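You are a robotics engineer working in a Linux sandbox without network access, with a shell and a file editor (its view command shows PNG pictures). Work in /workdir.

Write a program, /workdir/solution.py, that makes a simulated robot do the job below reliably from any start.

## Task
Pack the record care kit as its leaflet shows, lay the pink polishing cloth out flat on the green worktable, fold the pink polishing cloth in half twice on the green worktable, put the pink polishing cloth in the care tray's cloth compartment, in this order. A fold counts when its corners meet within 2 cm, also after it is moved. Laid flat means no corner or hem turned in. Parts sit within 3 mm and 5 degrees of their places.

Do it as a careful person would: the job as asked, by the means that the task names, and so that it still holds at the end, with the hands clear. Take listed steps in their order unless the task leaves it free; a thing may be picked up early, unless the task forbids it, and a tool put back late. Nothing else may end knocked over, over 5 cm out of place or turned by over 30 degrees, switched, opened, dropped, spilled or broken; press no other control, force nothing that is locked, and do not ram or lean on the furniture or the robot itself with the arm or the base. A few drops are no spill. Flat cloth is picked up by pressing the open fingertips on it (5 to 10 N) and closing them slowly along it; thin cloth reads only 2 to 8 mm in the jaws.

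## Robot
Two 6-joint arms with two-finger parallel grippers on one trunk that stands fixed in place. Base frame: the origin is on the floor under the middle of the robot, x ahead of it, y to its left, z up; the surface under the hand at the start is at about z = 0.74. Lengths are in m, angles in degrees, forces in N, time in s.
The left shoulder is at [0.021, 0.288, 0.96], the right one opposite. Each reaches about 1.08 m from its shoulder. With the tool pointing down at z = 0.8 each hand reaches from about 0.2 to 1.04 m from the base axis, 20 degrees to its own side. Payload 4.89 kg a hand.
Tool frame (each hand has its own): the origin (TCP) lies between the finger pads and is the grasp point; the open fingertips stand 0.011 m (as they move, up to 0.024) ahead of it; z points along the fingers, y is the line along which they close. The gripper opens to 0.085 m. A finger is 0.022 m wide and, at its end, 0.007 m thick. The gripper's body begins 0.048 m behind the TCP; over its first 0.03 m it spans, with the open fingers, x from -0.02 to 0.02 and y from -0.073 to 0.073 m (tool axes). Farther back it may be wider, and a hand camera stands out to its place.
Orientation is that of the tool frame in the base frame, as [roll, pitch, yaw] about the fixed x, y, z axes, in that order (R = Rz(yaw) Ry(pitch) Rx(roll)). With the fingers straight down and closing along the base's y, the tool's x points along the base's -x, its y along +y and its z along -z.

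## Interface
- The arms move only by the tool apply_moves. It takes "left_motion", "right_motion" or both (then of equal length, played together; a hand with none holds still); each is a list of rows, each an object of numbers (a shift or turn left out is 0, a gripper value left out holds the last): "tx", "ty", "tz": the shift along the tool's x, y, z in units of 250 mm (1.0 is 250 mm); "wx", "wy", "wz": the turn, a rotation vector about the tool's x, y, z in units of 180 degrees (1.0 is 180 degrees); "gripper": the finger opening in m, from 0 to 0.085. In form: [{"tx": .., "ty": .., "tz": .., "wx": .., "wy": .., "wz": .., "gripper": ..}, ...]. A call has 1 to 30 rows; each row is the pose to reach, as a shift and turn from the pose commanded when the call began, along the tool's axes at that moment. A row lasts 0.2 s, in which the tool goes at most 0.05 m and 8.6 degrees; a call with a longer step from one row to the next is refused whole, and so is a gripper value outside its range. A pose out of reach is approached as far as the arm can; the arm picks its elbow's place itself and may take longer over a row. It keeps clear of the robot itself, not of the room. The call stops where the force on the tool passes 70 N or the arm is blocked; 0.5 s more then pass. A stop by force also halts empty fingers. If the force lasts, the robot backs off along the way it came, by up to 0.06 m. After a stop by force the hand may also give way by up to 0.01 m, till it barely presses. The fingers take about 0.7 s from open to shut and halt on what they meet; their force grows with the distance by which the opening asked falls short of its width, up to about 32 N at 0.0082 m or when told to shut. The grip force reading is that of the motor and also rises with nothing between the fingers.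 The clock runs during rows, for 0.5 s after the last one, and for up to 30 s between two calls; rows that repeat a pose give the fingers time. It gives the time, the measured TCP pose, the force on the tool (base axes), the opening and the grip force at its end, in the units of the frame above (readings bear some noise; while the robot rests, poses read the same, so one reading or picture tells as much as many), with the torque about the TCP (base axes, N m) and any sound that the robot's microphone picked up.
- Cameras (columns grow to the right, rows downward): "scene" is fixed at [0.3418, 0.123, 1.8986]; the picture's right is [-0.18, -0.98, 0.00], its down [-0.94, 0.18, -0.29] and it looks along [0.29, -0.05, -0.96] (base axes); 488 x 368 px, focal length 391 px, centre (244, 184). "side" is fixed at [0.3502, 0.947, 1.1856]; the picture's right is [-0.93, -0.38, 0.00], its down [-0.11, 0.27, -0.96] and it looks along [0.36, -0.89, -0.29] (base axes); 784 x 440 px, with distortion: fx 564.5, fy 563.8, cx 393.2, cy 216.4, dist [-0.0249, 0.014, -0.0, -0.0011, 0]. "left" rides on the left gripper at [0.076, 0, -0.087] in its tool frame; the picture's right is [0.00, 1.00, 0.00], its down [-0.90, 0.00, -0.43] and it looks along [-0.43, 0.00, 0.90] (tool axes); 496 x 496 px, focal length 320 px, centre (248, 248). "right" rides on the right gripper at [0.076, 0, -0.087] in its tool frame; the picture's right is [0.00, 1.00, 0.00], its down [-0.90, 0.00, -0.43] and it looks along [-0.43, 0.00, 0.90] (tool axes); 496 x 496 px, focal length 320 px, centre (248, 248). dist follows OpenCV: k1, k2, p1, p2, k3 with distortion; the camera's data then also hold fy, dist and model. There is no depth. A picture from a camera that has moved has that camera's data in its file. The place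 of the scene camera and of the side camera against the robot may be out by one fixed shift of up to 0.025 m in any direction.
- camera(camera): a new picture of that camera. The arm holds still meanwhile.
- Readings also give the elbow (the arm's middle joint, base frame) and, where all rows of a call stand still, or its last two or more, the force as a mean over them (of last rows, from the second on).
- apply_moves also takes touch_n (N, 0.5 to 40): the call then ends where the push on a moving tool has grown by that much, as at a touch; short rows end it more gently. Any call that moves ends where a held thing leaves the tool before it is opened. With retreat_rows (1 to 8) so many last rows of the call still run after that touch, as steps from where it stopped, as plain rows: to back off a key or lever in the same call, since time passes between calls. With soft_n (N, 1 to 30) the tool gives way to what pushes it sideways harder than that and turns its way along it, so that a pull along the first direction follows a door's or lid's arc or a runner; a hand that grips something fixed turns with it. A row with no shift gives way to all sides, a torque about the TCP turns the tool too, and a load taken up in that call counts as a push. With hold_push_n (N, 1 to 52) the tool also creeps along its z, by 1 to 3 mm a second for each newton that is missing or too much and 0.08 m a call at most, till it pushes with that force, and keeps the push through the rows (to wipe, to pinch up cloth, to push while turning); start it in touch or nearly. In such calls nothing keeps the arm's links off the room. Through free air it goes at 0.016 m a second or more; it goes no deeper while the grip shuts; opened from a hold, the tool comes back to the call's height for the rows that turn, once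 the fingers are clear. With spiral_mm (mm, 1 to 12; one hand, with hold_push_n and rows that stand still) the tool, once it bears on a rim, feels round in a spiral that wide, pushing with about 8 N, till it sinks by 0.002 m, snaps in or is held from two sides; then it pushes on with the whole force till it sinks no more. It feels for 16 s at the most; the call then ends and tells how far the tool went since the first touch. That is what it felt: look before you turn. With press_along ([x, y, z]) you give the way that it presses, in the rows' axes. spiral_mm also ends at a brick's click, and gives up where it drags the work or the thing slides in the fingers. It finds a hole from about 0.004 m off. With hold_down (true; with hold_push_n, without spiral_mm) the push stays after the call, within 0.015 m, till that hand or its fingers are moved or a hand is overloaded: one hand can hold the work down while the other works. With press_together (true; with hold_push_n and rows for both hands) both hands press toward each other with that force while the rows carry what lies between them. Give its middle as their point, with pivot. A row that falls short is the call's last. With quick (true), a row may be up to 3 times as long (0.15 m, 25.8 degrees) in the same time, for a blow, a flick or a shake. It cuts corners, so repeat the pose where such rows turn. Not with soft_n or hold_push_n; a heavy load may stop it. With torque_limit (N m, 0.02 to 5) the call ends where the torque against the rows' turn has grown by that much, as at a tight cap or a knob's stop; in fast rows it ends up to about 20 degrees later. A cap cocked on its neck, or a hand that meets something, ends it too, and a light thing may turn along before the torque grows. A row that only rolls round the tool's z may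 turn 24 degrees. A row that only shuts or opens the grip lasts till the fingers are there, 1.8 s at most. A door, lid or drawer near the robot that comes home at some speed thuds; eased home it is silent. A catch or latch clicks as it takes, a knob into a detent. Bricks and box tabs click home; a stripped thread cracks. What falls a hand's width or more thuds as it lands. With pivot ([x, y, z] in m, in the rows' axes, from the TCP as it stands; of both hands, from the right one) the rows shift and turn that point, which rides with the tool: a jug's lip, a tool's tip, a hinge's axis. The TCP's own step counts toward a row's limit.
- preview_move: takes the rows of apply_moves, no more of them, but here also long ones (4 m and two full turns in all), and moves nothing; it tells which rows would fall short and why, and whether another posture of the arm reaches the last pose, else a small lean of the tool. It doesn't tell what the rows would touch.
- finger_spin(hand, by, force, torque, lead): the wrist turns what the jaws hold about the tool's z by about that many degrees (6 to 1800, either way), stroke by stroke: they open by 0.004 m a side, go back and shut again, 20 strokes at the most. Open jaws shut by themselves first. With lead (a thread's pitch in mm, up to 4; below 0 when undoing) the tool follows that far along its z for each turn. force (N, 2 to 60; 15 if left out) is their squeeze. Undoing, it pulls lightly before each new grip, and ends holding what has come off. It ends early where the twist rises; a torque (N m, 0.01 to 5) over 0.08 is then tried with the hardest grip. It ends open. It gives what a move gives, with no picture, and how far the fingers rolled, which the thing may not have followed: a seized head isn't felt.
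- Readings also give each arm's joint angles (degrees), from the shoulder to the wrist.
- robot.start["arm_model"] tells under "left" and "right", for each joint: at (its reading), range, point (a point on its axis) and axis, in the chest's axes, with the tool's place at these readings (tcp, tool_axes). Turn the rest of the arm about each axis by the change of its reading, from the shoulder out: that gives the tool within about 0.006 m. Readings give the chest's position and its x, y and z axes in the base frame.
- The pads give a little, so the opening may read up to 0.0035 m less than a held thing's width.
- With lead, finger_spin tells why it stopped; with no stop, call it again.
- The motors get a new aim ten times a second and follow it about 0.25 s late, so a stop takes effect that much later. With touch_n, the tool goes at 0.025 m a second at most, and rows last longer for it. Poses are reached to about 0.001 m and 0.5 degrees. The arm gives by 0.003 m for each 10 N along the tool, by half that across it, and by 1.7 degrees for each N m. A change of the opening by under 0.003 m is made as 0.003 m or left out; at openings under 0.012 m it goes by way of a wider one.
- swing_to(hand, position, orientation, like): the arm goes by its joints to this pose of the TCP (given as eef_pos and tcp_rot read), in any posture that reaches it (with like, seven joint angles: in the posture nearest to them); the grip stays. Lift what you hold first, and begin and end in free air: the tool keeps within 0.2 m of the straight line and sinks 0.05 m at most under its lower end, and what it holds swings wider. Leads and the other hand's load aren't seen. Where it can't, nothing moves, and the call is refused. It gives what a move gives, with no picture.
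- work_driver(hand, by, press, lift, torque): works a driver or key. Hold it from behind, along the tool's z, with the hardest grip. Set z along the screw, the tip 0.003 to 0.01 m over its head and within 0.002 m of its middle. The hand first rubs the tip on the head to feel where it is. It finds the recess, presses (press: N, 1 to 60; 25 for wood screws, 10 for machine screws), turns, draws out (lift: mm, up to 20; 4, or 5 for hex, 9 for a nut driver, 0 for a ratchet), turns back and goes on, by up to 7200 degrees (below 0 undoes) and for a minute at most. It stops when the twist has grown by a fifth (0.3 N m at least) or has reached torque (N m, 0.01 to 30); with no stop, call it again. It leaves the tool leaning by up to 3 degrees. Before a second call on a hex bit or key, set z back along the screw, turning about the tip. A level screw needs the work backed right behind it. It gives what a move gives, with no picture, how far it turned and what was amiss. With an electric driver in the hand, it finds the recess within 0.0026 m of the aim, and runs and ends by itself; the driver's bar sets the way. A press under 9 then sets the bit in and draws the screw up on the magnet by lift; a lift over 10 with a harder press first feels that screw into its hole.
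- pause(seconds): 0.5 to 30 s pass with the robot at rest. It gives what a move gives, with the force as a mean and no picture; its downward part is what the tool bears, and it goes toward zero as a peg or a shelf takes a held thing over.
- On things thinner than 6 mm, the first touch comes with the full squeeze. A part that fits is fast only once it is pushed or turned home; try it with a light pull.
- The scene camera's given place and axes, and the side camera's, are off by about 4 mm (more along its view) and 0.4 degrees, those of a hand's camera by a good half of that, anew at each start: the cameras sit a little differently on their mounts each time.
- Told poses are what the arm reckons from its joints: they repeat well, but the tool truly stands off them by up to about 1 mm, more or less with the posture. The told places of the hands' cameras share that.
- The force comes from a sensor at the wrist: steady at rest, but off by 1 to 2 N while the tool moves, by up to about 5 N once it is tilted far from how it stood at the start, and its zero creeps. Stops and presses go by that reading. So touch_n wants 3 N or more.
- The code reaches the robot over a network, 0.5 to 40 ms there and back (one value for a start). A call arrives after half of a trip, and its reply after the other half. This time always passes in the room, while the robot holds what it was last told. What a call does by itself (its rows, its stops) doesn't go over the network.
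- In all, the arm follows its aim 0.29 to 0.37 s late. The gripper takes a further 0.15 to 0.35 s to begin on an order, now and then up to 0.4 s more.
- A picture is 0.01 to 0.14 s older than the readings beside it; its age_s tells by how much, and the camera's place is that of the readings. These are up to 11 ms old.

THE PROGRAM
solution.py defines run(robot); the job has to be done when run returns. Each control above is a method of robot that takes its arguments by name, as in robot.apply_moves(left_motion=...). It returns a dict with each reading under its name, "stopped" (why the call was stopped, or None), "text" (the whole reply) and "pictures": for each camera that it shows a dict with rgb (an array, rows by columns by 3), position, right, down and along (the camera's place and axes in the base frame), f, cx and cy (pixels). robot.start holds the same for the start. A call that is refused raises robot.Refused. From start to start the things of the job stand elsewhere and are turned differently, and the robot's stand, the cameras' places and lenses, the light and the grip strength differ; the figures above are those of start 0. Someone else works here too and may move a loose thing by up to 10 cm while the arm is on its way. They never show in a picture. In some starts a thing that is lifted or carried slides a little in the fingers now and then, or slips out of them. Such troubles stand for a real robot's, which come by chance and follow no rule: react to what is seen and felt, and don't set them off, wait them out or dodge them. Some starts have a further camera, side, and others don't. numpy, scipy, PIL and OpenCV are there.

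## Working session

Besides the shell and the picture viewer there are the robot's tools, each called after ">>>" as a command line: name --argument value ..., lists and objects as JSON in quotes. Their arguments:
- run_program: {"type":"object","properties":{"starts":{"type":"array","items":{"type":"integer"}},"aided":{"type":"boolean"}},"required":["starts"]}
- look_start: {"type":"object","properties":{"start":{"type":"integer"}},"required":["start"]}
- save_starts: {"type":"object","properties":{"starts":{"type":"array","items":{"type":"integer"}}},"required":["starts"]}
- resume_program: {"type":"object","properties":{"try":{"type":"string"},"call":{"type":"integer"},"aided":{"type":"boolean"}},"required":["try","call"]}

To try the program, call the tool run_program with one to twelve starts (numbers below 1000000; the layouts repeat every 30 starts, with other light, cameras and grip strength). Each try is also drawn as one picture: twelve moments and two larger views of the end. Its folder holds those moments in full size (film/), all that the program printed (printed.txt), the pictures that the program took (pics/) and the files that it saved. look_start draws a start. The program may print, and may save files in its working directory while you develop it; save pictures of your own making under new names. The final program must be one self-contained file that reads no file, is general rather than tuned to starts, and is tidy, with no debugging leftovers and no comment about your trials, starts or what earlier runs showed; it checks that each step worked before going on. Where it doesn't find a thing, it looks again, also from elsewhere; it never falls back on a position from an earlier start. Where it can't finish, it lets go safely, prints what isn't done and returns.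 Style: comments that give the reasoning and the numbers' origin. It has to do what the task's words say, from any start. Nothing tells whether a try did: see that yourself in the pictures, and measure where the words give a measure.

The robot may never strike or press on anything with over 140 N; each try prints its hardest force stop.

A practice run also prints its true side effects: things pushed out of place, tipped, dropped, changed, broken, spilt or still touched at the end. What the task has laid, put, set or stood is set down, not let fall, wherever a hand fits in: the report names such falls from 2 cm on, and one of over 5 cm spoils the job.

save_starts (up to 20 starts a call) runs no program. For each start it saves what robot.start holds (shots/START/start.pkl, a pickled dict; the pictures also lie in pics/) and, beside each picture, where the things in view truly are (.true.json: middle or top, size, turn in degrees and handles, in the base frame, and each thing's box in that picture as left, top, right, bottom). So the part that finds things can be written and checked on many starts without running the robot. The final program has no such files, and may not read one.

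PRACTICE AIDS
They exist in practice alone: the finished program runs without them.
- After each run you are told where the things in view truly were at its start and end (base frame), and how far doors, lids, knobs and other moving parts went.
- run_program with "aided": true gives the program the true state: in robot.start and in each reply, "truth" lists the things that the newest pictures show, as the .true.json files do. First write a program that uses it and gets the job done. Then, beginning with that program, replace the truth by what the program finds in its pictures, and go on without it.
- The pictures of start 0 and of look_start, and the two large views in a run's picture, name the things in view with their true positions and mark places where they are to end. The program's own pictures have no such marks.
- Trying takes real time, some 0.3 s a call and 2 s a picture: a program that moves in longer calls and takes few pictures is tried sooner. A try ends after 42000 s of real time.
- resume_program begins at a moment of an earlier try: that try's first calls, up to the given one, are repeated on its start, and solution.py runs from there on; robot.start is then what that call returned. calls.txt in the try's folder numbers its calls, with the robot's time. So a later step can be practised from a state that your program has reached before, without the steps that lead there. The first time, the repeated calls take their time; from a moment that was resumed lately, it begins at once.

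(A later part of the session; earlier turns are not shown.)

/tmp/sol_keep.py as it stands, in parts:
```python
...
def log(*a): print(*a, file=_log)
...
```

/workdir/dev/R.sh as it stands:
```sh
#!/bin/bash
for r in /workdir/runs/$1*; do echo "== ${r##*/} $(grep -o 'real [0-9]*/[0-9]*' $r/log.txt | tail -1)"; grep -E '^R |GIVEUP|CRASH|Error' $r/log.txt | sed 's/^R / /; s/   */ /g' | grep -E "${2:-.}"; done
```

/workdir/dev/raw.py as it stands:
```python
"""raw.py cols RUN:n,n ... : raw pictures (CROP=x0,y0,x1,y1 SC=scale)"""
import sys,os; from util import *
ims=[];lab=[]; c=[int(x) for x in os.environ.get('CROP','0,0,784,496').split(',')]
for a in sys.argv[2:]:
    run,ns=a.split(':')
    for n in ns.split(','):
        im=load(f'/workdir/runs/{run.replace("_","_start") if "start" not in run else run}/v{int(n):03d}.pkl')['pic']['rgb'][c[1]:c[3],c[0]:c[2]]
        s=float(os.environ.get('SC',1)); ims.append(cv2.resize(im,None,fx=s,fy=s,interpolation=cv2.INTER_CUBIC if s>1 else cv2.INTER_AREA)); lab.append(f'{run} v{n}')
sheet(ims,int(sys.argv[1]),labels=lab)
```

>>> run_program --starts '[421,451,883,913,94,124,96,126,110,140,123,351]' --aided true

```text
start 421: the program ran to its end; ended at 343 s after 218 calls; force stops 0; side effects: none; picture: runs/070_start421/film.png
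truly, at the start (base frame, m): record care tray middle [0.677, -0.2, 0.761], turned -90.0 degrees; blue cleaner bottle middle [0.556, 0.121, 0.788], turned 67.0 degrees; orange cleaner bottle middle [0.53, -0.385, 0.776], turned -93.0 degrees; yellow stylus brush middle [0.53, -0.082, 0.774], turned -90.0 degrees; silver record weight middle [0.446, -0.027, 0.768], turned 152.0 degrees; black stylus scale middle [0.465, -0.365, 0.76], turned -84.0 degrees; walnut record brush middle [0.461, -0.23, 0.765], turned -104.0 degrees; green bubble level middle [0.478, -0.118, 0.76], turned -64.0 degrees; brass spindle adapter middle [0.53, -0.31, 0.765], turned -88.0 degrees; red stylus box middle [0.53, -0.148, 0.762], turned -85.0 degrees; purple stylus gel pot middle [0.533, -0.232, 0.762], turned -95.0 degrees; pink polishing cloth middle [0.75, 0.341, 0.758], its own corners [[0.761, 0.466, 0.76], [0.75, 0.364, 0.741], [0.83, 0.269, 0.741], [0.659, 0.336, 0.741]], 32% lying open; green worktable top [0.72, -0.18, 0.74], turned -90.0 degrees; care tray's cloth compartment top [0.677, -0.079, 0.755], turned -90.0 degrees; beige work board middle [0.605, -0.2, 0.744], turned -90.0 degrees
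truly, at the end (base frame, m): record care tray middle [0.677, -0.2, 0.761], turned -90.0 degrees; blue cleaner bottle middle [0.735, -0.254, 0.802], turned 82.0 degrees; orange cleaner bottle middle [0.53, -0.385, 0.776], turned -93.0 degrees; yellow stylus brush middle [0.53, -0.082, 0.774], turned -90.0 degrees; silver record weight middle [0.675, -0.264, 0.774], turned 148.0 degrees; black stylus scale middle [0.465, -0.365, 0.76], turned -84.0 degrees; walnut record brush middle [0.461, -0.23, 0.765], turned -104.0 degrees; green bubble level middle [0.478, -0.118, 0.76], turned -64.0 degrees; brass spindle adapter middle [0.53, -0.31, 0.765], turned -88.0 degrees; red stylus box middle [0.53, -0.148, 0.762], turned -85.0 degrees; purple stylus gel pot middle [0.533, -0.232, 0.762], turned -95.0 degrees; pink polishing cloth middle [0.679, -0.071, 0.76], its own corners [[0.618, -0.007, 0.761], [0.625, -0.004, 0.76], [0.623, -0.008, 0.756], [0.62, -0.015, 0.756]], 26% lying open; green worktable top [0.72, -0.18, 0.74], turned -90.0 degrees; care tray's cloth compartment top [0.677, -0.079, 0.755], turned -90.0 degrees; beige work board middle [0.605, -0.2, 0.744], turned -90.0 degrees

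start 451: the program ran to its end; ended at 268 s after 184 calls; force stops 0; side effects: none; picture: runs/070_start451/film.png
truly, at the start (base frame, m): record care tray middle [0.677, -0.2, 0.761], turned -90.0 degrees; blue cleaner bottle middle [0.556, 0.121, 0.788], turned 67.0 degrees; orange cleaner bottle middle [0.53, -0.385, 0.776], turned -93.0 degrees; yellow stylus brush middle [0.53, -0.082, 0.774], turned -90.0 degrees; silver record weight middle [0.446, -0.027, 0.768], turned 152.0 degrees; black stylus scale middle [0.465, -0.365, 0.76], turned -84.0 degrees; walnut record brush middle [0.461, -0.23, 0.765], turned -104.0 degrees; green bubble level middle [0.478, -0.118, 0.76], turned -64.0 degrees; brass spindle adapter middle [0.53, -0.31, 0.765], turned -88.0 degrees; red stylus box middle [0.53, -0.148, 0.762], turned -85.0 degrees; purple stylus gel pot middle [0.533, -0.232, 0.762], turned -95.0 degrees; pink polishing cloth middle [0.75, 0.341, 0.758], its own corners [[0.761, 0.466, 0.76], [0.75, 0.364, 0.741], [0.83, 0.269, 0.741], [0.659, 0.336, 0.741]], 32% lying open; green worktable top [0.72, -0.18, 0.74], turned -90.0 degrees; care tray's cloth compartment top [0.677, -0.079, 0.755], turned -90.0 degrees; beige work board middle [0.605, -0.2, 0.744], turned -90.0 degrees
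truly, at the end (base frame, m): record care tray middle [0.677, -0.2, 0.761], turned -90.0 degrees; blue cleaner bottle middle [0.735, -0.255, 0.802], turned 84.0 degrees; orange cleaner bottle middle [0.53, -0.385, 0.776], turned -93.0 degrees; yellow stylus brush middle [0.53, -0.082, 0.774], turned -90.0 degrees; silver record weight middle [0.675, -0.264, 0.774], turned 147.0 degrees; black stylus scale middle [0.465, -0.365, 0.76], turned -84.0 degrees; walnut record brush middle [0.461, -0.23, 0.765], turned -104.0 degrees; green bubble level middle [0.478, -0.118, 0.76], turned -64.0 degrees; brass spindle adapter middle [0.53, -0.31, 0.765], turned -88.0 degrees; red stylus box middle [0.53, -0.148, 0.762], turned -85.0 degrees; purple stylus gel pot middle [0.533, -0.232, 0.762], turned -95.0 degrees; pink polishing cloth middle [0.675, -0.075, 0.759], its own corners [[0.6, -0.034, 0.759], [0.62, -0.009, 0.768], [0.63, -0.002, 0.762], [0.625, -0.009, 0.756]], 29% lying open; green worktable top [0.72, -0.18, 0.74], turned -90.0 degrees; care tray's cloth compartment top [0.677, -0.079, 0.755], turned -90.0 degrees; beige work board middle [0.605, -0.2, 0.744], turned -90.0 degrees

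start 883: the program ran to its end; ended at 266 s after 188 calls; force stops 0; side effects: none; picture: runs/070_start883/film.png
truly, at the start (base frame, m): record care tray middle [0.627, -0.25, 0.761], turned -90.0 degrees; blue cleaner bottle middle [0.515, 0.021, 0.788], turned 137.0 degrees; orange cleaner bottle middle [0.491, -0.442, 0.776], turned -176.0 degrees; yellow stylus brush middle [0.48, -0.132, 0.774], turned -90.0 degrees; silver record weight middle [0.389, -0.107, 0.768], turned 170.0 degrees; black stylus scale middle [0.408, -0.485, 0.756], turned 180.0 degrees; walnut record brush middle [0.415, -0.29, 0.765], turned -94.0 degrees; green bubble level middle [0.392, -0.18, 0.76], turned 19.0 degrees; brass spindle adapter middle [0.48, -0.36, 0.765], turned -88.0 degrees; red stylus box middle [0.493, -0.195, 0.762], turned -111.0 degrees; purple stylus gel pot middle [0.487, -0.292, 0.762], turned 122.0 degrees; pink polishing cloth middle [0.679, 0.285, 0.757], its own corners [[0.685, 0.403, 0.741], [0.703, 0.303, 0.741], [0.764, 0.22, 0.741], [0.58, 0.271, 0.741]], 33% lying open; green worktable top [0.67, -0.23, 0.74], turned -90.0 degrees; care tray's cloth compartment top [0.627, -0.129, 0.755], turned -90.0 degrees; beige work board middle [0.555, -0.25, 0.744], turned -90.0 degrees
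truly, at the end (base frame, m): record care tray middle [0.627, -0.25, 0.761], turned -90.0 degrees; blue cleaner bottle middle [0.702, -0.199, 0.786], turned 17.0 degrees; orange cleaner bottle middle [0.491, -0.442, 0.776], turned -176.0 degrees; yellow stylus brush middle [0.48, -0.132, 0.774], turned -90.0 degrees; silver record weight middle [0.625, -0.316, 0.774], turned 174.0 degrees; black stylus scale middle [0.408, -0.486, 0.756], turned 180.0 degrees; walnut record brush middle [0.415, -0.29, 0.765], turned -94.0 degrees; green bubble level middle [0.392, -0.18, 0.76], turned 19.0 degrees; brass spindle adapter middle [0.48, -0.36, 0.765], turned -88.0 degrees; red stylus box middle [0.493, -0.195, 0.762], turned -111.0 degrees; purple stylus gel pot middle [0.487, -0.292, 0.762], turned 122.0 degrees; pink polishing cloth middle [0.621, -0.121, 0.76], its own corners [[0.539, -0.083, 0.758], [0.569, -0.06, 0.765], [0.564, -0.059, 0.757], [0.563, -0.068, 0.756]], 27% lying open; green worktable top [0.67, -0.23, 0.74], turned -90.0 degrees; care tray's cloth compartment top [0.627, -0.129, 0.755], turned -90.0 degrees; beige work board middle [0.555, -0.25, 0.744], turned -90.0 degrees

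start 913: the program ran to its end; ended at 217 s after 162 calls; force stops 0; side effects: none; picture: runs/070_start913/film.png
truly, at the start (base frame, m): record care tray middle [0.627, -0.25, 0.761], turned -90.0 degrees; blue cleaner bottle middle [0.515, 0.021, 0.788], turned 137.0 degrees; orange cleaner bottle middle [0.491, -0.442, 0.776], turned -176.0 degrees; yellow stylus brush middle [0.48, -0.132, 0.774], turned -90.0 degrees; silver record weight middle [0.389, -0.107, 0.768], turned 170.0 degrees; black stylus scale middle [0.408, -0.485, 0.756], turned 180.0 degrees; walnut record brush middle [0.415, -0.29, 0.765], turned -94.0 degrees; green bubble level middle [0.392, -0.18, 0.76], turned 19.0 degrees; brass spindle adapter middle [0.48, -0.36, 0.765], turned -88.0 degrees; red stylus box middle [0.493, -0.195, 0.762], turned -111.0 degrees; purple stylus gel pot middle [0.487, -0.292, 0.762], turned 122.0 degrees; pink polishing cloth middle [0.679, 0.285, 0.757], its own corners [[0.685, 0.403, 0.741], [0.703, 0.303, 0.741], [0.764, 0.22, 0.741], [0.58, 0.271, 0.741]], 33% lying open; green worktable top [0.67, -0.23, 0.74], turned -90.0 degrees; care tray's cloth compartment top [0.627, -0.129, 0.755], turned -90.0 degrees; beige work board middle [0.555, -0.25, 0.744], turned -90.0 degrees
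truly, at the end (base frame, m): record care tray middle [0.627, -0.25, 0.761], turned -90.0 degrees; blue cleaner bottle middle [0.685, -0.304, 0.802], turned 151.0 degrees; orange cleaner bottle middle [0.491, -0.442, 0.776], turned -176.0 degrees; yellow stylus brush middle [0.48, -0.132, 0.774], turned -90.0 degrees; silver record weight middle [0.625, -0.315, 0.774], turned 171.0 degrees; black stylus scale middle [0.408, -0.485, 0.756], turned 180.0 degrees; walnut record brush middle [0.415, -0.29, 0.765], turned -94.0 degrees; green bubble level middle [0.392, -0.18, 0.76], turned 19.0 degrees; brass spindle adapter middle [0.48, -0.36, 0.765], turned -88.0 degrees; red stylus box middle [0.493, -0.195, 0.762], turned -111.0 degrees; purple stylus gel pot middle [0.487, -0.292, 0.762], turned 122.0 degrees; pink polishing cloth middle [0.618, -0.13, 0.759], its own corners [[0.539, -0.104, 0.759], [0.554, -0.074, 0.763], [0.563, -0.065, 0.757], [0.559, -0.07, 0.756]], 29% lying open; green worktable top [0.67, -0.23, 0.74], turned -90.0 degrees; care tray's cloth compartment top [0.627, -0.129, 0.755], turned -90.0 degrees; beige work board middle [0.555, -0.25, 0.744], turned -90.0 degrees

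start 94: the program ran to its end; ended at 270 s after 185 calls; force stops 0; side effects: none; picture: runs/070_start94/film.png
truly, at the start (base frame, m): record care tray middle [0.577, -0.1, 0.761], turned -90.0 degrees; blue cleaner bottle middle [0.485, 0.237, 0.788], turned -55.0 degrees; orange cleaner bottle middle [0.413, -0.261, 0.776], turned 101.0 degrees; yellow stylus brush middle [0.451, 0.046, 0.774], turned -112.0 degrees; silver record weight middle [0.374, 0.078, 0.768], turned -70.0 degrees; black stylus scale middle [0.377, -0.341, 0.756], turned 30.0 degrees; walnut record brush middle [0.365, -0.14, 0.765], turned -94.0 degrees; green bubble level middle [0.363, 0.001, 0.76], turned 169.0 degrees; brass spindle adapter middle [0.43, -0.21, 0.765], turned -88.0 degrees; red stylus box middle [0.436, 0.002, 0.762], turned -5.0 degrees; purple stylus gel pot middle [0.433, -0.132, 0.762], turned -95.0 degrees; pink polishing cloth middle [0.644, 0.416, 0.759], its own corners [[0.619, 0.539, 0.753], [0.625, 0.436, 0.741], [0.741, 0.332, 0.741], [0.545, 0.4, 0.741]], 36% lying open; green worktable top [0.62, -0.08, 0.74], turned -90.0 degrees; care tray's cloth compartment top [0.577, 0.021, 0.755], turned -90.0 degrees; beige work board middle [0.505, -0.1, 0.744], turned -90.0 degrees; box leaflet middle [0.995, -0.53, 0.975], turned -90.0 degrees
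truly, at the end (base frame, m): record care tray middle [0.577, -0.1, 0.761], turned -90.0 degrees; blue cleaner bottle middle [0.635, -0.155, 0.802], turned -46.0 degrees; orange cleaner bottle middle [0.413, -0.261, 0.776], turned 101.0 degrees; yellow stylus brush middle [0.451, 0.046, 0.774], turned -112.0 degrees; silver record weight middle [0.574, -0.165, 0.774], turned -84.0 degrees; black stylus scale middle [0.377, -0.341, 0.756], turned 30.0 degrees; walnut record brush middle [0.365, -0.14, 0.765], turned -94.0 degrees; green bubble level middle [0.363, 0.001, 0.76], turned 169.0 degrees; brass spindle adapter middle [0.43, -0.21, 0.765], turned -88.0 degrees; red stylus box middle [0.436, 0.002, 0.762], turned -5.0 degrees; purple stylus gel pot middle [0.433, -0.132, 0.762], turned -95.0 degrees; pink polishing cloth middle [0.573, 0.031, 0.759], its own corners [[0.513, 0.087, 0.756], [0.519, 0.092, 0.761], [0.515, 0.097, 0.759], [0.516, 0.096, 0.757]], 27% lying open; green worktable top [0.62, -0.08, 0.74], turned -90.0 degrees; care tray's cloth compartment top [0.577, 0.021, 0.755], turned -90.0 degrees; beige work board middle [0.505, -0.1, 0.744], turned -90.0 degrees

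start 124: the program ran to its end; ended at 271 s after 185 calls; force stops 0; side effects: none; picture: runs/070_start124/film.png
truly, at the start (base frame, m): record care tray middle [0.577, -0.1, 0.761], turned -90.0 degrees; blue cleaner bottle middle [0.485, 0.237, 0.788], turned -55.0 degrees; orange cleaner bottle middle [0.413, -0.261, 0.776], turned 101.0 degrees; yellow stylus brush middle [0.451, 0.046, 0.774], turned -112.0 degrees; silver record weight middle [0.374, 0.078, 0.768], turned -70.0 degrees; black stylus scale middle [0.377, -0.341, 0.756], turned 30.0 degrees; walnut record brush middle [0.365, -0.14, 0.765], turned -94.0 degrees; green bubble level middle [0.363, 0.001, 0.76], turned 169.0 degrees; brass spindle adapter middle [0.43, -0.21, 0.765], turned -88.0 degrees; red stylus box middle [0.436, 0.002, 0.762], turned -5.0 degrees; purple stylus gel pot middle [0.433, -0.132, 0.762], turned -95.0 degrees; pink polishing cloth middle [0.644, 0.416, 0.759], its own corners [[0.619, 0.539, 0.753], [0.625, 0.436, 0.741], [0.741, 0.332, 0.741], [0.545, 0.4, 0.741]], 36% lying open; green worktable top [0.62, -0.08, 0.74], turned -90.0 degrees; care tray's cloth compartment top [0.577, 0.021, 0.755], turned -90.0 degrees; care kit leaflet middle [0.995, 0.37, 0.975], turned -90.0 degrees; beige work board middle [0.505, -0.1, 0.744], turned -90.0 degrees
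truly, at the end (base frame, m): record care tray middle [0.577, -0.1, 0.761], turned -90.0 degrees; blue cleaner bottle middle [0.635, -0.155, 0.802], turned -48.0 degrees; orange cleaner bottle middle [0.413, -0.261, 0.776], turned 101.0 degrees; yellow stylus brush middle [0.451, 0.046, 0.774], turned -112.0 degrees; silver record weight middle [0.574, -0.165, 0.774], turned -76.0 degrees; black stylus scale middle [0.377, -0.341, 0.756], turned 30.0 degrees; walnut record brush middle [0.365, -0.14, 0.765], turned -94.0 degrees; green bubble level middle [0.363, 0.001, 0.76], turned 169.0 degrees; brass spindle adapter middle [0.43, -0.21, 0.765], turned -88.0 degrees; red stylus box middle [0.436, 0.002, 0.762], turned -5.0 degrees; purple stylus gel pot middle [0.433, -0.132, 0.762], turned -95.0 degrees; pink polishing cloth middle [0.582, 0.029, 0.759], its own corners [[0.523, 0.091, 0.756], [0.533, 0.089, 0.76], [0.529, 0.1, 0.758], [0.528, 0.097, 0.756]], 27% lying open; green worktable top [0.62, -0.08, 0.74], turned -90.0 degrees; care tray's cloth compartment top [0.577, 0.021, 0.755], turned -90.0 degrees; beige work board middle [0.505, -0.1, 0.744], turned -90.0 degrees

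start 96: the program ran to its end; ended at 363 s after 236 calls; force stops 0; side effects: none; picture: runs/070_start96/film.png
truly, at the start (base frame, m): record care tray middle [0.527, -0.2, 0.761], turned -90.0 degrees; blue cleaner bottle middle [0.425, 0.087, 0.788], turned -117.0 degrees; orange cleaner bottle middle [0.399, -0.375, 0.776], turned 25.0 degrees; yellow stylus brush middle [0.393, -0.072, 0.774], turned 57.0 degrees; silver record weight middle [0.288, -0.02, 0.768], turned -77.0 degrees; black stylus scale middle [0.307, -0.431, 0.758], turned 145.0 degrees; walnut record brush middle [0.315, -0.24, 0.765], turned -94.0 degrees; green bubble level middle [0.319, -0.142, 0.76], turned -110.0 degrees; brass spindle adapter middle [0.38, -0.31, 0.765], turned -88.0 degrees; red stylus box middle [0.38, -0.148, 0.762], turned -85.0 degrees; purple stylus gel pot middle [0.383, -0.232, 0.762], turned -95.0 degrees; pink polishing cloth middle [0.646, 0.368, 0.757], its own corners [[0.667, 0.485, 0.741], [0.661, 0.384, 0.741], [0.722, 0.296, 0.741], [0.547, 0.36, 0.741]], 33% lying open; green worktable top [0.57, -0.18, 0.74], turned -90.0 degrees; care tray's cloth compartment top [0.527, -0.079, 0.755], turned -90.0 degrees; care kit leaflet middle [0.95, 0.257, 0.975], turned -91.0 degrees; beige work board middle [0.455, -0.2, 0.744], turned -90.0 degrees
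truly, at the end (base frame, m): record care tray middle [0.527, -0.2, 0.761], turned -90.0 degrees; blue cleaner bottle middle [0.585, -0.255, 0.802], turned -106.0 degrees; orange cleaner bottle middle [0.399, -0.375, 0.776], turned 25.0 degrees; yellow stylus brush middle [0.393, -0.072, 0.774], turned 57.0 degrees; silver record weight middle [0.525, -0.266, 0.774], turned -76.0 degrees; black stylus scale middle [0.307, -0.431, 0.758], turned 145.0 degrees; walnut record brush middle [0.315, -0.24, 0.765], turned -94.0 degrees; green bubble level middle [0.319, -0.142, 0.76], turned -110.0 degrees; brass spindle adapter middle [0.38, -0.31, 0.765], turned -88.0 degrees; red stylus box middle [0.38, -0.148, 0.762], turned -85.0 degrees; purple stylus gel pot middle [0.383, -0.232, 0.762], turned -95.0 degrees; pink polishing cloth middle [0.526, -0.072, 0.759], its own corners [[0.468, -0.009, 0.756], [0.465, -0.023, 0.758], [0.48, 0.001, 0.761], [0.471, -0.005, 0.757]], 28% lying open; green worktable top [0.57, -0.18, 0.74], turned -90.0 degrees; care tray's cloth compartment top [0.527, -0.079, 0.755], turned -90.0 degrees; beige work board middle [0.455, -0.2, 0.744], turned -90.0 degrees

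start 126: the program ran to its end; ended at 274 s after 190 calls; force stops 0; side effects: none; picture: runs/070_start126/film.png
truly, at the start (base frame, m): record care tray middle [0.527, -0.2, 0.761], turned -90.0 degrees; blue cleaner bottle middle [0.425, 0.088, 0.788], turned -117.0 degrees; orange cleaner bottle middle [0.399, -0.375, 0.776], turned 25.0 degrees; yellow stylus brush middle [0.393, -0.072, 0.774], turned 57.0 degrees; silver record weight middle [0.288, -0.02, 0.768], turned -77.0 degrees; black stylus scale middle [0.308, -0.431, 0.758], turned 145.0 degrees; walnut record brush middle [0.315, -0.24, 0.765], turned -94.0 degrees; green bubble level middle [0.319, -0.142, 0.76], turned -110.0 degrees; brass spindle adapter middle [0.38, -0.31, 0.765], turned -88.0 degrees; red stylus box middle [0.38, -0.148, 0.762], turned -85.0 degrees; purple stylus gel pot middle [0.383, -0.232, 0.762], turned -95.0 degrees; pink polishing cloth middle [0.646, 0.368, 0.757], its own corners [[0.666, 0.485, 0.741], [0.661, 0.384, 0.741], [0.722, 0.297, 0.741], [0.547, 0.36, 0.741]], 33% lying open; green worktable top [0.57, -0.18, 0.74], turned -90.0 degrees; care tray's cloth compartment top [0.527, -0.079, 0.755], turned -90.0 degrees; care kit leaflet middle [0.95, 0.257, 0.975], turned -91.0 degrees; beige work board middle [0.455, -0.2, 0.744], turned -90.0 degrees
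truly, at the end (base frame, m): record care tray middle [0.527, -0.2, 0.761], turned -90.0 degrees; blue cleaner bottle middle [0.585, -0.255, 0.802], turned -104.0 degrees; orange cleaner bottle middle [0.399, -0.375, 0.776], turned 25.0 degrees; yellow stylus brush middle [0.393, -0.072, 0.774], turned 57.0 degrees; silver record weight middle [0.525, -0.265, 0.774], turned -75.0 degrees; black stylus scale middle [0.308, -0.431, 0.758], turned 145.0 degrees; walnut record brush middle [0.315, -0.24, 0.765], turned -94.0 degrees; green bubble level middle [0.319, -0.142, 0.76], turned -110.0 degrees; brass spindle adapter middle [0.38, -0.31, 0.765], turned -88.0 degrees; red stylus box middle [0.38, -0.148, 0.762], turned -85.0 degrees; purple stylus gel pot middle [0.383, -0.232, 0.762], turned -95.0 degrees; pink polishing cloth middle [0.526, -0.072, 0.759], its own corners [[0.47, -0.01, 0.756], [0.469, -0.022, 0.761], [0.474, 0.001, 0.761], [0.477, 0.0, 0.757]], 28% lying open; green worktable top [0.57, -0.18, 0.74], turned -90.0 degrees; care tray's cloth compartment top [0.527, -0.079, 0.755], turned -90.0 degrees; beige work board middle [0.455, -0.2, 0.744], turned -90.0 degrees

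start 110: the program ran to its end; ended at 268 s after 181 calls; force stops 0; side effects: none; picture: runs/070_start110/film.png
truly, at the start (base frame, m): record care tray middle [0.725, -0.209, 0.761], turned -91.0 degrees; blue cleaner bottle middle [0.6, 0.126, 0.788], turned 55.0 degrees; orange cleaner bottle middle [0.575, -0.392, 0.776], turned -94.0 degrees; yellow stylus brush middle [0.579, -0.089, 0.774], turned -91.0 degrees; silver record weight middle [0.489, -0.014, 0.768], turned -150.0 degrees; black stylus scale middle [0.51, -0.371, 0.76], turned -85.0 degrees; walnut record brush middle [0.512, -0.246, 0.765], turned -95.0 degrees; green bubble level middle [0.541, -0.084, 0.76], turned 0.0 degrees; brass spindle adapter middle [0.572, -0.33, 0.765], turned 54.0 degrees; red stylus box middle [0.578, -0.155, 0.762], turned -86.0 degrees; purple stylus gel pot middle [0.58, -0.239, 0.762], turned -96.0 degrees; pink polishing cloth middle [0.768, 0.384, 0.759], its own corners [[0.81, 0.499, 0.742], [0.799, 0.394, 0.741], [0.84, 0.309, 0.741], [0.671, 0.383, 0.741]], 31% lying open; green worktable top [0.77, -0.18, 0.74], turned -90.0 degrees; care tray's cloth compartment top [0.726, -0.088, 0.755], turned -91.0 degrees; beige work board middle [0.653, -0.208, 0.744], turned -91.0 degrees
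truly, at the end (base frame, m): record care tray middle [0.725, -0.209, 0.761], turned -91.0 degrees; blue cleaner bottle middle [0.782, -0.266, 0.802], turned 71.0 degrees; orange cleaner bottle middle [0.575, -0.392, 0.776], turned -94.0 degrees; yellow stylus brush middle [0.579, -0.089, 0.774], turned -91.0 degrees; silver record weight middle [0.721, -0.274, 0.774], turned -149.0 degrees; black stylus scale middle [0.51, -0.371, 0.76], turned -85.0 degrees; walnut record brush middle [0.512, -0.246, 0.765], turned -95.0 degrees; green bubble level middle [0.541, -0.084, 0.76], turned 0.0 degrees; brass spindle adapter middle [0.572, -0.33, 0.765], turned 54.0 degrees; red stylus box middle [0.578, -0.155, 0.762], turned -86.0 degrees; purple stylus gel pot middle [0.58, -0.239, 0.762], turned -96.0 degrees; pink polishing cloth middle [0.728, -0.084, 0.76], its own corners [[0.659, -0.036, 0.769], [0.684, -0.01, 0.76], [0.679, -0.011, 0.756], [0.675, -0.02, 0.756]], 28% lying open; green worktable top [0.77, -0.18, 0.74], turned -90.0 degrees; care tray's cloth compartment top [0.726, -0.088, 0.755], turned -91.0 degrees; beige work board middle [0.653, -0.208, 0.744], turned -91.0 degrees

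start 140: the program ran to its end; ended at 265 s after 183 calls; force stops 0; side effects: none; picture: runs/070_start140/film.png
truly, at the start (base frame, m): record care tray middle [0.725, -0.209, 0.761], turned -91.0 degrees; blue cleaner bottle middle [0.599, 0.126, 0.788], turned 55.0 degrees; orange cleaner bottle middle [0.575, -0.392, 0.776], turned -94.0 degrees; yellow stylus brush middle [0.579, -0.089, 0.774], turned -91.0 degrees; silver record weight middle [0.489, -0.014, 0.768], turned -150.0 degrees; black stylus scale middle [0.511, -0.371, 0.76], turned -85.0 degrees; walnut record brush middle [0.512, -0.246, 0.765], turned -95.0 degrees; green bubble level middle [0.541, -0.083, 0.76], turned 0.0 degrees; brass spindle adapter middle [0.572, -0.33, 0.765], turned 54.0 degrees; red stylus box middle [0.578, -0.155, 0.762], turned -86.0 degrees; purple stylus gel pot middle [0.58, -0.239, 0.762], turned -96.0 degrees; pink polishing cloth middle [0.768, 0.384, 0.759], its own corners [[0.809, 0.499, 0.742], [0.799, 0.394, 0.741], [0.84, 0.31, 0.741], [0.671, 0.383, 0.741]], 31% lying open; green worktable top [0.77, -0.18, 0.74], turned -90.0 degrees; care tray's cloth compartment top [0.726, -0.088, 0.755], turned -91.0 degrees; beige work board middle [0.653, -0.208, 0.744], turned -91.0 degrees
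truly, at the end (base frame, m): record care tray middle [0.725, -0.209, 0.761], turned -91.0 degrees; blue cleaner bottle middle [0.782, -0.265, 0.802], turned 67.0 degrees; orange cleaner bottle middle [0.575, -0.392, 0.776], turned -94.0 degrees; yellow stylus brush middle [0.579, -0.089, 0.774], turned -91.0 degrees; silver record weight middle [0.722, -0.274, 0.774], turned -156.0 degrees; black stylus scale middle [0.511, -0.371, 0.76], turned -85.0 degrees; walnut record brush middle [0.512, -0.246, 0.765], turned -95.0 degrees; green bubble level middle [0.541, -0.083, 0.76], turned 0.0 degrees; brass spindle adapter middle [0.572, -0.33, 0.765], turned 54.0 degrees; red stylus box middle [0.578, -0.155, 0.762], turned -86.0 degrees; purple stylus gel pot middle [0.58, -0.239, 0.762], turned -96.0 degrees; pink polishing cloth middle [0.727, -0.085, 0.76], its own corners [[0.65, -0.041, 0.756], [0.67, -0.021, 0.758], [0.682, -0.015, 0.756], [0.674, -0.022, 0.756]], 29% lying open; green worktable top [0.77, -0.18, 0.74], turned -90.0 degrees; care tray's cloth compartment top [0.726, -0.088, 0.755], turned -91.0 degrees; beige work board middle [0.653, -0.208, 0.744], turned -91.0 degrees

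start 123: the program ran to its end; ended at 305 s after 201 calls; force stops 0; side effects: none; picture: runs/070_start123/film.png
truly, at the start (base frame, m): record care tray middle [0.677, -0.15, 0.761], turned -90.0 degrees; blue cleaner bottle middle [0.611, 0.141, 0.788], turned 48.0 degrees; orange cleaner bottle middle [0.53, -0.335, 0.776], turned -93.0 degrees; yellow stylus brush middle [0.53, -0.068, 0.774], turned -18.0 degrees; silver record weight middle [0.502, 0.06, 0.768], turned 12.0 degrees; black stylus scale middle [0.461, -0.389, 0.757], turned 47.0 degrees; walnut record brush middle [0.465, -0.19, 0.765], turned -94.0 degrees; green bubble level middle [0.489, -0.051, 0.76], turned -180.0 degrees; brass spindle adapter middle [0.529, -0.281, 0.765], turned -137.0 degrees; red stylus box middle [0.527, -0.126, 0.762], turned 167.0 degrees; purple stylus gel pot middle [0.533, -0.182, 0.762], turned -95.0 degrees; pink polishing cloth middle [0.74, 0.424, 0.757], its own corners [[0.738, 0.53, 0.741], [0.739, 0.445, 0.741], [0.821, 0.36, 0.741], [0.644, 0.418, 0.741]], 32% lying open; green worktable top [0.72, -0.13, 0.74], turned -90.0 degrees; care tray's cloth compartment top [0.677, -0.029, 0.755], turned -90.0 degrees; beige work board middle [0.605, -0.15, 0.744], turned -90.0 degrees
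truly, at the end (base frame, m): record care tray middle [0.677, -0.15, 0.761], turned -90.0 degrees; blue cleaner bottle middle [0.735, -0.205, 0.802], turned 60.0 degrees; orange cleaner bottle middle [0.53, -0.335, 0.776], turned -93.0 degrees; yellow stylus brush middle [0.53, -0.068, 0.774], turned -18.0 degrees; silver record weight middle [0.676, -0.215, 0.774], turned -10.0 degrees; black stylus scale middle [0.461, -0.389, 0.757], turned 47.0 degrees; walnut record brush middle [0.465, -0.19, 0.765], turned -94.0 degrees; green bubble level middle [0.489, -0.051, 0.76], turned -180.0 degrees; brass spindle adapter middle [0.529, -0.281, 0.765], turned -137.0 degrees; red stylus box middle [0.527, -0.126, 0.762], turned 167.0 degrees; purple stylus gel pot middle [0.533, -0.182, 0.762], turned -95.0 degrees; pink polishing cloth middle [0.675, -0.021, 0.759], its own corners [[0.614, 0.042, 0.761], [0.617, 0.045, 0.76], [0.614, 0.04, 0.757], [0.614, 0.033, 0.756]], 27% lying open; green worktable top [0.72, -0.13, 0.74], turned -90.0 degrees; care tray's cloth compartment top [0.677, -0.029, 0.755], turned -90.0 degrees; beige work board middle [0.605, -0.15, 0.744], turned -90.0 degrees

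start 351: the program ran to its end; ended at 292 s after 199 calls; force stops 0; side effects: none; picture: runs/070_start351/film.png
truly, at the start (base frame, m): record care tray middle [0.677, -0.15, 0.761], turned -90.0 degrees; blue cleaner bottle middle [0.475, 0.14, 0.758], turned -178.0 degrees; orange cleaner bottle middle [0.53, -0.335, 0.776], turned -93.0 degrees; yellow stylus brush middle [0.523, -0.01, 0.774], turned -2.0 degrees; silver record weight middle [0.601, 0.123, 0.759], turned 86.0 degrees; black stylus scale middle [0.465, -0.315, 0.76], turned -84.0 degrees; walnut record brush middle [0.465, -0.19, 0.765], turned -94.0 degrees; green bubble level middle [0.418, -0.024, 0.756], turned -60.0 degrees; brass spindle adapter middle [0.53, -0.26, 0.765], turned -88.0 degrees; red stylus box middle [0.53, -0.098, 0.762], turned -85.0 degrees; purple stylus gel pot middle [0.539, -0.174, 0.762], turned -9.0 degrees; pink polishing cloth middle [0.772, 0.362, 0.758], its own corners [[0.782, 0.467, 0.741], [0.788, 0.376, 0.741], [0.846, 0.293, 0.741], [0.676, 0.363, 0.741]], 31% lying open; green worktable top [0.72, -0.13, 0.74], turned -90.0 degrees; care tray's cloth compartment top [0.677, -0.029, 0.755], turned -90.0 degrees; beige work board middle [0.605, -0.15, 0.744], turned -90.0 degrees
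truly, at the end (base frame, m): record care tray middle [0.677, -0.15, 0.761], turned -90.0 degrees; blue cleaner bottle middle [0.735, -0.205, 0.802], turned -140.0 degrees; orange cleaner bottle middle [0.53, -0.335, 0.776], turned -93.0 degrees; yellow stylus brush middle [0.523, -0.01, 0.774], turned -2.0 degrees; silver record weight middle [0.675, -0.215, 0.774], turned 83.0 degrees; black stylus scale middle [0.465, -0.315, 0.76], turned -84.0 degrees; walnut record brush middle [0.465, -0.19, 0.765], turned -94.0 degrees; green bubble level middle [0.418, -0.024, 0.756], turned -60.0 degrees; brass spindle adapter middle [0.53, -0.26, 0.765], turned -88.0 degrees; red stylus box middle [0.53, -0.098, 0.762], turned -85.0 degrees; purple stylus gel pot middle [0.539, -0.174, 0.762], turned -9.0 degrees; pink polishing cloth middle [0.675, -0.021, 0.759], its own corners [[0.614, 0.042, 0.76], [0.614, 0.041, 0.758], [0.617, 0.04, 0.757], [0.616, 0.034, 0.756]], 27% lying open; green worktable top [0.72, -0.13, 0.74], turned -90.0 degrees; care tray's cloth compartment top [0.677, -0.029, 0.755], turned -90.0 degrees; beige work board middle [0.605, -0.15, 0.744], turned -90.0 degrees
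```

```bash
cd /workdir && dev/R.sh 070 'R (strip|arch|raised|closed|clamped|s |plumb|free|stowed|bad)|CRASH|GIVEUP' | cut -c1-130 | sed 's/  */ /g'; for s in 421 451 883 913 94 124 96 126 110 140 123 351; do echo -n "$s "; sed -n '/^R free/,$p' runs/070_start$s/log.txt | grep -E "PINCH|CLOTH taken" | head -4 | sed 's/.*open/open/' | tr '\n' ' '; echo; done
```

```text
== 070_start110 real 1/830
== 070_start123 real 1/858
== 070_start124 real 1/847
== 070_start126 real 1/837
== 070_start140 real 1/791
== 070_start351 real 1/933
== 070_start421 real 1/1078
== 070_start451 real 1/834
== 070_start883 real 1/771
== 070_start913 real 1/715
== 070_start94 real 1/840
== 070_start96 real 1/1036
421 open 0.25 top 29 d 9 5 12 13 x 6 17   PINCH r 512,183 g40 lean5 -> 3.4; 
451 open 0.24 top 39 d 11 16 17 11 x 26 9   PINCH r 523,185 g50 lean5 -> 3.2; 
883 open 0.26 top 33 d 38 11 13 24 x 34 17   PINCH r 514,123 g41 lean5 -> 4.3; 
913 open 0.25 top 38 d 19 17 22 14 x 35 8   PINCH r 527,131 g50 lean5 -> 4.8; 
94 open 0.25 top 31 d 6 7 4 11 x 11 7   PINCH r 512,278 g40 lean5 -> 4.5; 
124 open 0.23 top 32 d 13 17 5 7 x 12 14   PINCH r 511,274 g40 lean5 -> 4.0; 
96 open 0.25 top 29 d 4 17 13 5 x 17 6   PINCH r 528,180 g50 lean5 -> 11.6; 
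126 open 0.25 top 31 d 6 10 6 13 x 10 12   PINCH r 522,182 g50 lean6 -> 10.4; 
110 open 0.24 top 32 d 21 5 19 11 x 20 22   PINCH r 565,175 g50 lean5 -> 3.5; 
140 open 0.24 top 42 d 14 18 21 11 x 31 5   PINCH r 570,177 g50 lean5 -> 3.2; 
123 open 0.25 top 27 d 7 6 12 13 x 5 17   PINCH r 512,226 g41 lean5 -> 4.0; 
351 open 0.25 top 25 d 2 2 8 11 x 4 9   PINCH r 515,230 g40 lean5 -> 4.5; 
```

```bash
cd /workdir && for s in 421 451 883 913 94 124 96 126 110 140 123 351; do echo "== $s"; grep -E '^R (strip|arch|raised|closed|clamped|s |plumb|laid|free|stowed|bad)|CRASH|GIVEUP' runs/070_start$s/log.txt | cut -c3-130 | sed 's/  */ /g'; done
```

```text
== 421
strip far -4 -2 near 1 -1 z 3 1 5 7 top 15 ord 0123
arch force 0 over 0 stow (0.006, 0.04) spans [135. 260.]
raised out -15 -13 -16 -16 al -18 -17 16 18 gaps 85.1 3.0
closed None 4.2 F 0
clamped out -6 -5 -2 -3 al -51 -48 52 54 gaps 4.2 3.0
s 49
plumb | al -0 -14 -32 lat -6 0 5 dz -3 -3 5 top 142 | err 34 
laid | al 4 -0 -12 lat -7 -6 -3 dz -1 -4 -4 top 50 | err 17 
free | al 5 2 -10 lat -8 -5 -0 dz -1 -4 -5 top 21 | err 18 spans [134. 135.]
stowed True | al 8 5 -0 lat 1 -2 -8 dz -1 -5 -5 top 37 | err 13 
== 451
strip far -4 -2 near 0 0 z 3 2 1 3 top 13 ord 0123
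arch force 20 over 0 stow (0.014, 0.05) spans [135. 262.]
raised out -14 -12 -17 -17 al -12 -11 9 10 gaps 84.8 3.6
closed None 6.0 F 23
clamped out -1 1 -1 2 al -51 -49 47 53 gaps 4.4 3.6
plumb | al -1 -28 -29 lat -4 -14 -3 dz -1 -9 1 top 141 | err 33 
laid | al -0 9 -7 lat -2 -17 -6 dz -2 -4 -8 top 50 | err 20 
free | al 1 10 -4 lat -1 -14 -4 dz -2 -5 -8 top 18 | err 18 spans [135. 142.]
stowed False | al 26 37 30 lat 19 24 18 dz 9 3 -3 top 39 | err 44 
== 883
strip far -12 -3 near -7 -1 z 4 2 1 2 top 11 ord 0123
arch force 0 over 0 stow (0.006, 0.04) spans [132. 263.]
raised out -14 -12 -18 -17 al -18 -18 18 17 gaps 85.0 3.1
closed None 3.9 F 0
clamped out -4 -9 -4 -5 al -54 -45 54 55 gaps 3.9 3.1
s 51
plumb | al -12 -22 -26 lat -13 -7 -1 dz -5 -10 0 top 142 | err 26 
laid | al 5 5 -8 lat -15 -10 -6 dz -2 -4 -5 top 51 | err 16 
free | al 3 5 -8 lat -12 -5 -2 dz -2 -4 -5 top 22 | err 15 spans [132. 137.]
stowed False | al 35 30 27 lat 15 17 8 dz 7 -1 -2 top 50 | err 38 
== 913
strip far -12 -3 near -5 -2 z 4 2 1 2 top 12 ord 0123
arch force 20 over 0 stow (0.014, 0.05) spans [132. 262.]
raised out -14 -12 -17 -17 al -11 -9 11 12 gaps 85.3 3.2
closed None 4.3 F 19
clamped out 0 -2 -1 2 al -49 -43 48 56 gaps 4.1 3.2
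plumb | al -15 -46 -40 lat -3 -18 1 dz 0 -11 2 top 141 | err 51 
laid | al 1 13 -6 lat -5 -16 -4 dz -4 -7 -7 top 51 | err 22 
free | al -1 11 -7 lat -4 -15 -2 dz -2 -6 -6 top 20 | err 22 spans [132. 141.]
stowed True | al 22 33 28 lat 25 32 28 dz 4 -2 -3 top 37 | err 46 
== 94
strip far 3 2 near -1 -2 z 3 1 1 2 top 8 ord 1230
arch force 0 over 0 stow (0.006, 0.04) spans [132. 260.]
raised out -18 -18 -21 -21 al -16 -16 12 12 gaps 85.2 3.3
closed None 3.9 F 0
clamped out -5 -4 -8 -8 al -56 -56 47 47 gaps 3.9 3.3
s 49
plumb | al 1 -17 -20 lat 4 2 2 dz -6 -8 -4 top 141 | err 21 
laid | al 7 6 -3 lat 0 -6 -2 dz -2 -5 -5 top 48 | err 11 
free | al 6 6 -4 lat 0 -3 2 dz -2 -5 -5 top 16 | err 10 spans [133. 135.]
stowed True | al -3 -2 -7 lat 6 5 -3 dz -2 -4 -5 top 29 | err 11 
== 124
strip far 5 4 near 3 -2 z 3 1 1 2 top 10 ord 1230
arch force 0 over 1 stow (0.006, 0.04) spans [133. 260.]
raised out -17 -17 -18 -20 al -16 -15 14 16 gaps 85.2 3.6
closed None 4.4 F 0
clamped out -2 -1 -7 -8 al -55 -54 47 50 gaps 4.4 3.6
s 49
plumb | al -7 -17 -17 lat -0 -1 2 dz -10 -7 -3 top 142 | err 18 
laid | al 9 3 -2 lat -1 -3 1 dz -2 -4 -4 top 49 | err 11 
free | al 8 3 -2 lat -0 -1 4 dz -3 -5 -5 top 15 | err 11 spans [131. 136.]
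stowed True | al -1 -3 -9 lat 12 9 4 dz -2 -4 -4 top 31 | err 12 
== 96
strip far 3 -3 near 2 0 z 3 1 1 5 top 8 ord 1230
arch force 20 over 0 stow (0.014, 0.05) spans [136. 261.]
raised out -19 -18 -18 -19 al -6 -7 6 7 gaps 84.8 3.6
closed None 44.0 F 14
clamped out -7 -5 -4 -4 al -42 -40 49 49 gaps 12.5 3.6
plumb | al 13 -20 -27 lat -13 4 6 dz -8 -4 -1 top 141 | err 45 
laid | al 12 -1 -4 lat -11 -4 -2 dz 0 -1 -2 top 51 | err 19 
free | al 12 3 -1 lat -12 -2 0 dz 0 -2 -3 top 18 | err 18 spans [131. 141.]
stowed True | al 21 11 7 lat 19 16 13 dz 3 -1 -2 top 37 | err 28 
== 126
strip far 5 3 near 1 -0 z 3 1 1 3 top 5 ord 1230
arch force 0 over 1 stow (0.014, 0.05) spans [132. 261.]
raised out -17 -17 -21 -22 al -16 -16 12 13 gaps 85.1 3.1
closed None 3.9 F -1
clamped out -7 -6 -8 -10 al -52 -52 48 49 gaps 3.9 3.1
s 48
plumb | al -11 -22 -24 lat 1 -7 2 dz -10 -10 -4 top 143 | err 25 
laid | al 9 9 -1 lat 2 -8 -1 dz -5 -5 -5 top 48 | err 13 
free | al 8 8 -2 lat 1 -5 3 dz -4 -5 -5 top 15 | err 13 spans [132. 135.]
stowed True | al 11 13 4 lat 21 19 11 dz 0 -4 -5 top 42 | err 24 
== 110
strip far -5 1 near -4 -2 z 10 1 3 4 top 13 ord 0123
arch force 0 over 0 stow (0.014, 0.05) spans [136. 263.]
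raised out -15 -13 -12 -13 al -18 -17 21 20 gaps 85.1 3.2
closed None 4.9 F -0
clamped out -8 -6 -0 -5 al -52 -49 51 51 gaps 4.9 3.2
s 49
plumb | al -11 -18 -24 lat -3 1 5 dz -6 -5 3 top 143 | err 25 
laid | al 2 1 -18 lat -3 -0 6 dz -13 -15 -14 top 50 | err 24 
free | al 4 3 -15 lat -4 -1 7 dz -11 -13 -12 top 19 | err 22 spans [133. 135.]
stowed True | al 31 25 19 lat 19 19 12 dz -9 -13 -13 top 36 | err 37 
== 140
strip far -5 -1 near -2 -1 z 3 1 4 7 top 12 ord 0123
arch force 20 over 0 stow (0.014, 0.05) spans [133. 262.]
raised out -12 -11 -17 -17 al -9 -9 10 11 gaps 85.3 4.1
closed None 5.6 F 18
clamped out -0 -1 -1 -0 al -48 -46 46 54 gaps 4.8 4.1
plumb | al -13 -42 -38 lat -6 -21 -5 dz -3 -11 -1 top 141 | err 48 
laid | al -0 14 -4 lat -4 -16 -3 dz -2 -3 -3 top 50 | err 22 
free | al -1 13 -5 lat -4 -16 -3 dz -2 -3 -3 top 20 | err 22 spans [133. 143.]
stowed True | al 24 37 28 lat 14 17 12 dz 2 0 0 top 38 | err 41 
== 123
strip far -4 -1 near -2 -1 z 3 1 4 5 top 10 ord 0123
arch force 0 over 0 stow (0.006, 0.04) spans [132. 260.]
raised out -16 -15 -17 -16 al -19 -17 18 18 gaps 85.1 3.2
closed None 4.5 F 2
clamped out -8 -7 -5 -7 al -54 -51 56 60 gaps 4.5 3.2
s 54
plumb | al 0 -16 -27 lat -7 -2 3 dz -5 -5 7 top 144 | err 32 
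laid | al 3 1 -10 lat -7 -2 1 dz -2 -6 -6 top 53 | err 16 
free | al 4 2 -9 lat -7 -1 1 dz -2 -5 -6 top 20 | err 16 spans [133. 135.]
stowed True | al 4 -1 -2 lat 2 -2 -9 dz -1 -4 -5 top 30 | err 13 
== 351
strip far -1 -2 near 1 -1 z 3 1 1 3 top 12 ord 0123
arch force 20 over 0 stow (0.006, 0.04) spans [134. 261.]
raised out -16 -14 -17 -17 al -9 -10 7 8 gaps 85.3 3.2
closed None 12.5 F 28
clamped out -0 -1 2 1 al -53 -51 52 52 gaps 4.5 3.2
plumb | al -0 -20 -22 lat -2 -3 -1 dz -3 -3 0 top 141 | err 22 
laid | al 0 -2 -10 lat -2 -4 -0 dz -2 -3 -3 top 49 | err 11 
free | al 1 -0 -9 lat -1 -2 2 dz -1 -3 -3 top 24 | err 10 spans [131. 132.]
stowed True | al -0 2 0 lat -1 -3 -8 dz -2 -3 -4 top 36 | err 9 
```

```bash
cd /workdir/dev && cat > pk.py <<'E'
"""pk.py RUN regex k starts... : k-th picture whose log line matches"""
import sys,re
run,rx,k=sys.argv[1],sys.argv[2],int(sys.argv[3])
for s in sys.argv[4:]:
    n=[int(re.search(r'pic v(\d+)',l).group(1)) for l in open(f'/workdir/runs/{run}_start{s}/log.txt') if 'pic v' in l and re.search(rx,l)]
    if n and -len(n)<=k<len(n): print(f'{run}_{s}:{n[k]}',end=' ')
E
CROP=100,100,400,400 SC=1 python raw.py 6 $(python pk.py 070 'right stow' 0 421 883 94 124 123 351) $(python pk.py 070 'right fold_twice' -1 421 883 94 124 123 351); cp /tmp/m.png /tmp/m1.png;  CROP=130,110,370,350 SC=1.25 python raw.py 6 $(python pk.py 070 'right put_away' -2 421 883 94 124 123 351 451 913 96 126 110 140) $(python pk.py 068 'right put_away' -2 126 94 883 96 913 140)
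```

```text
(no output)
```

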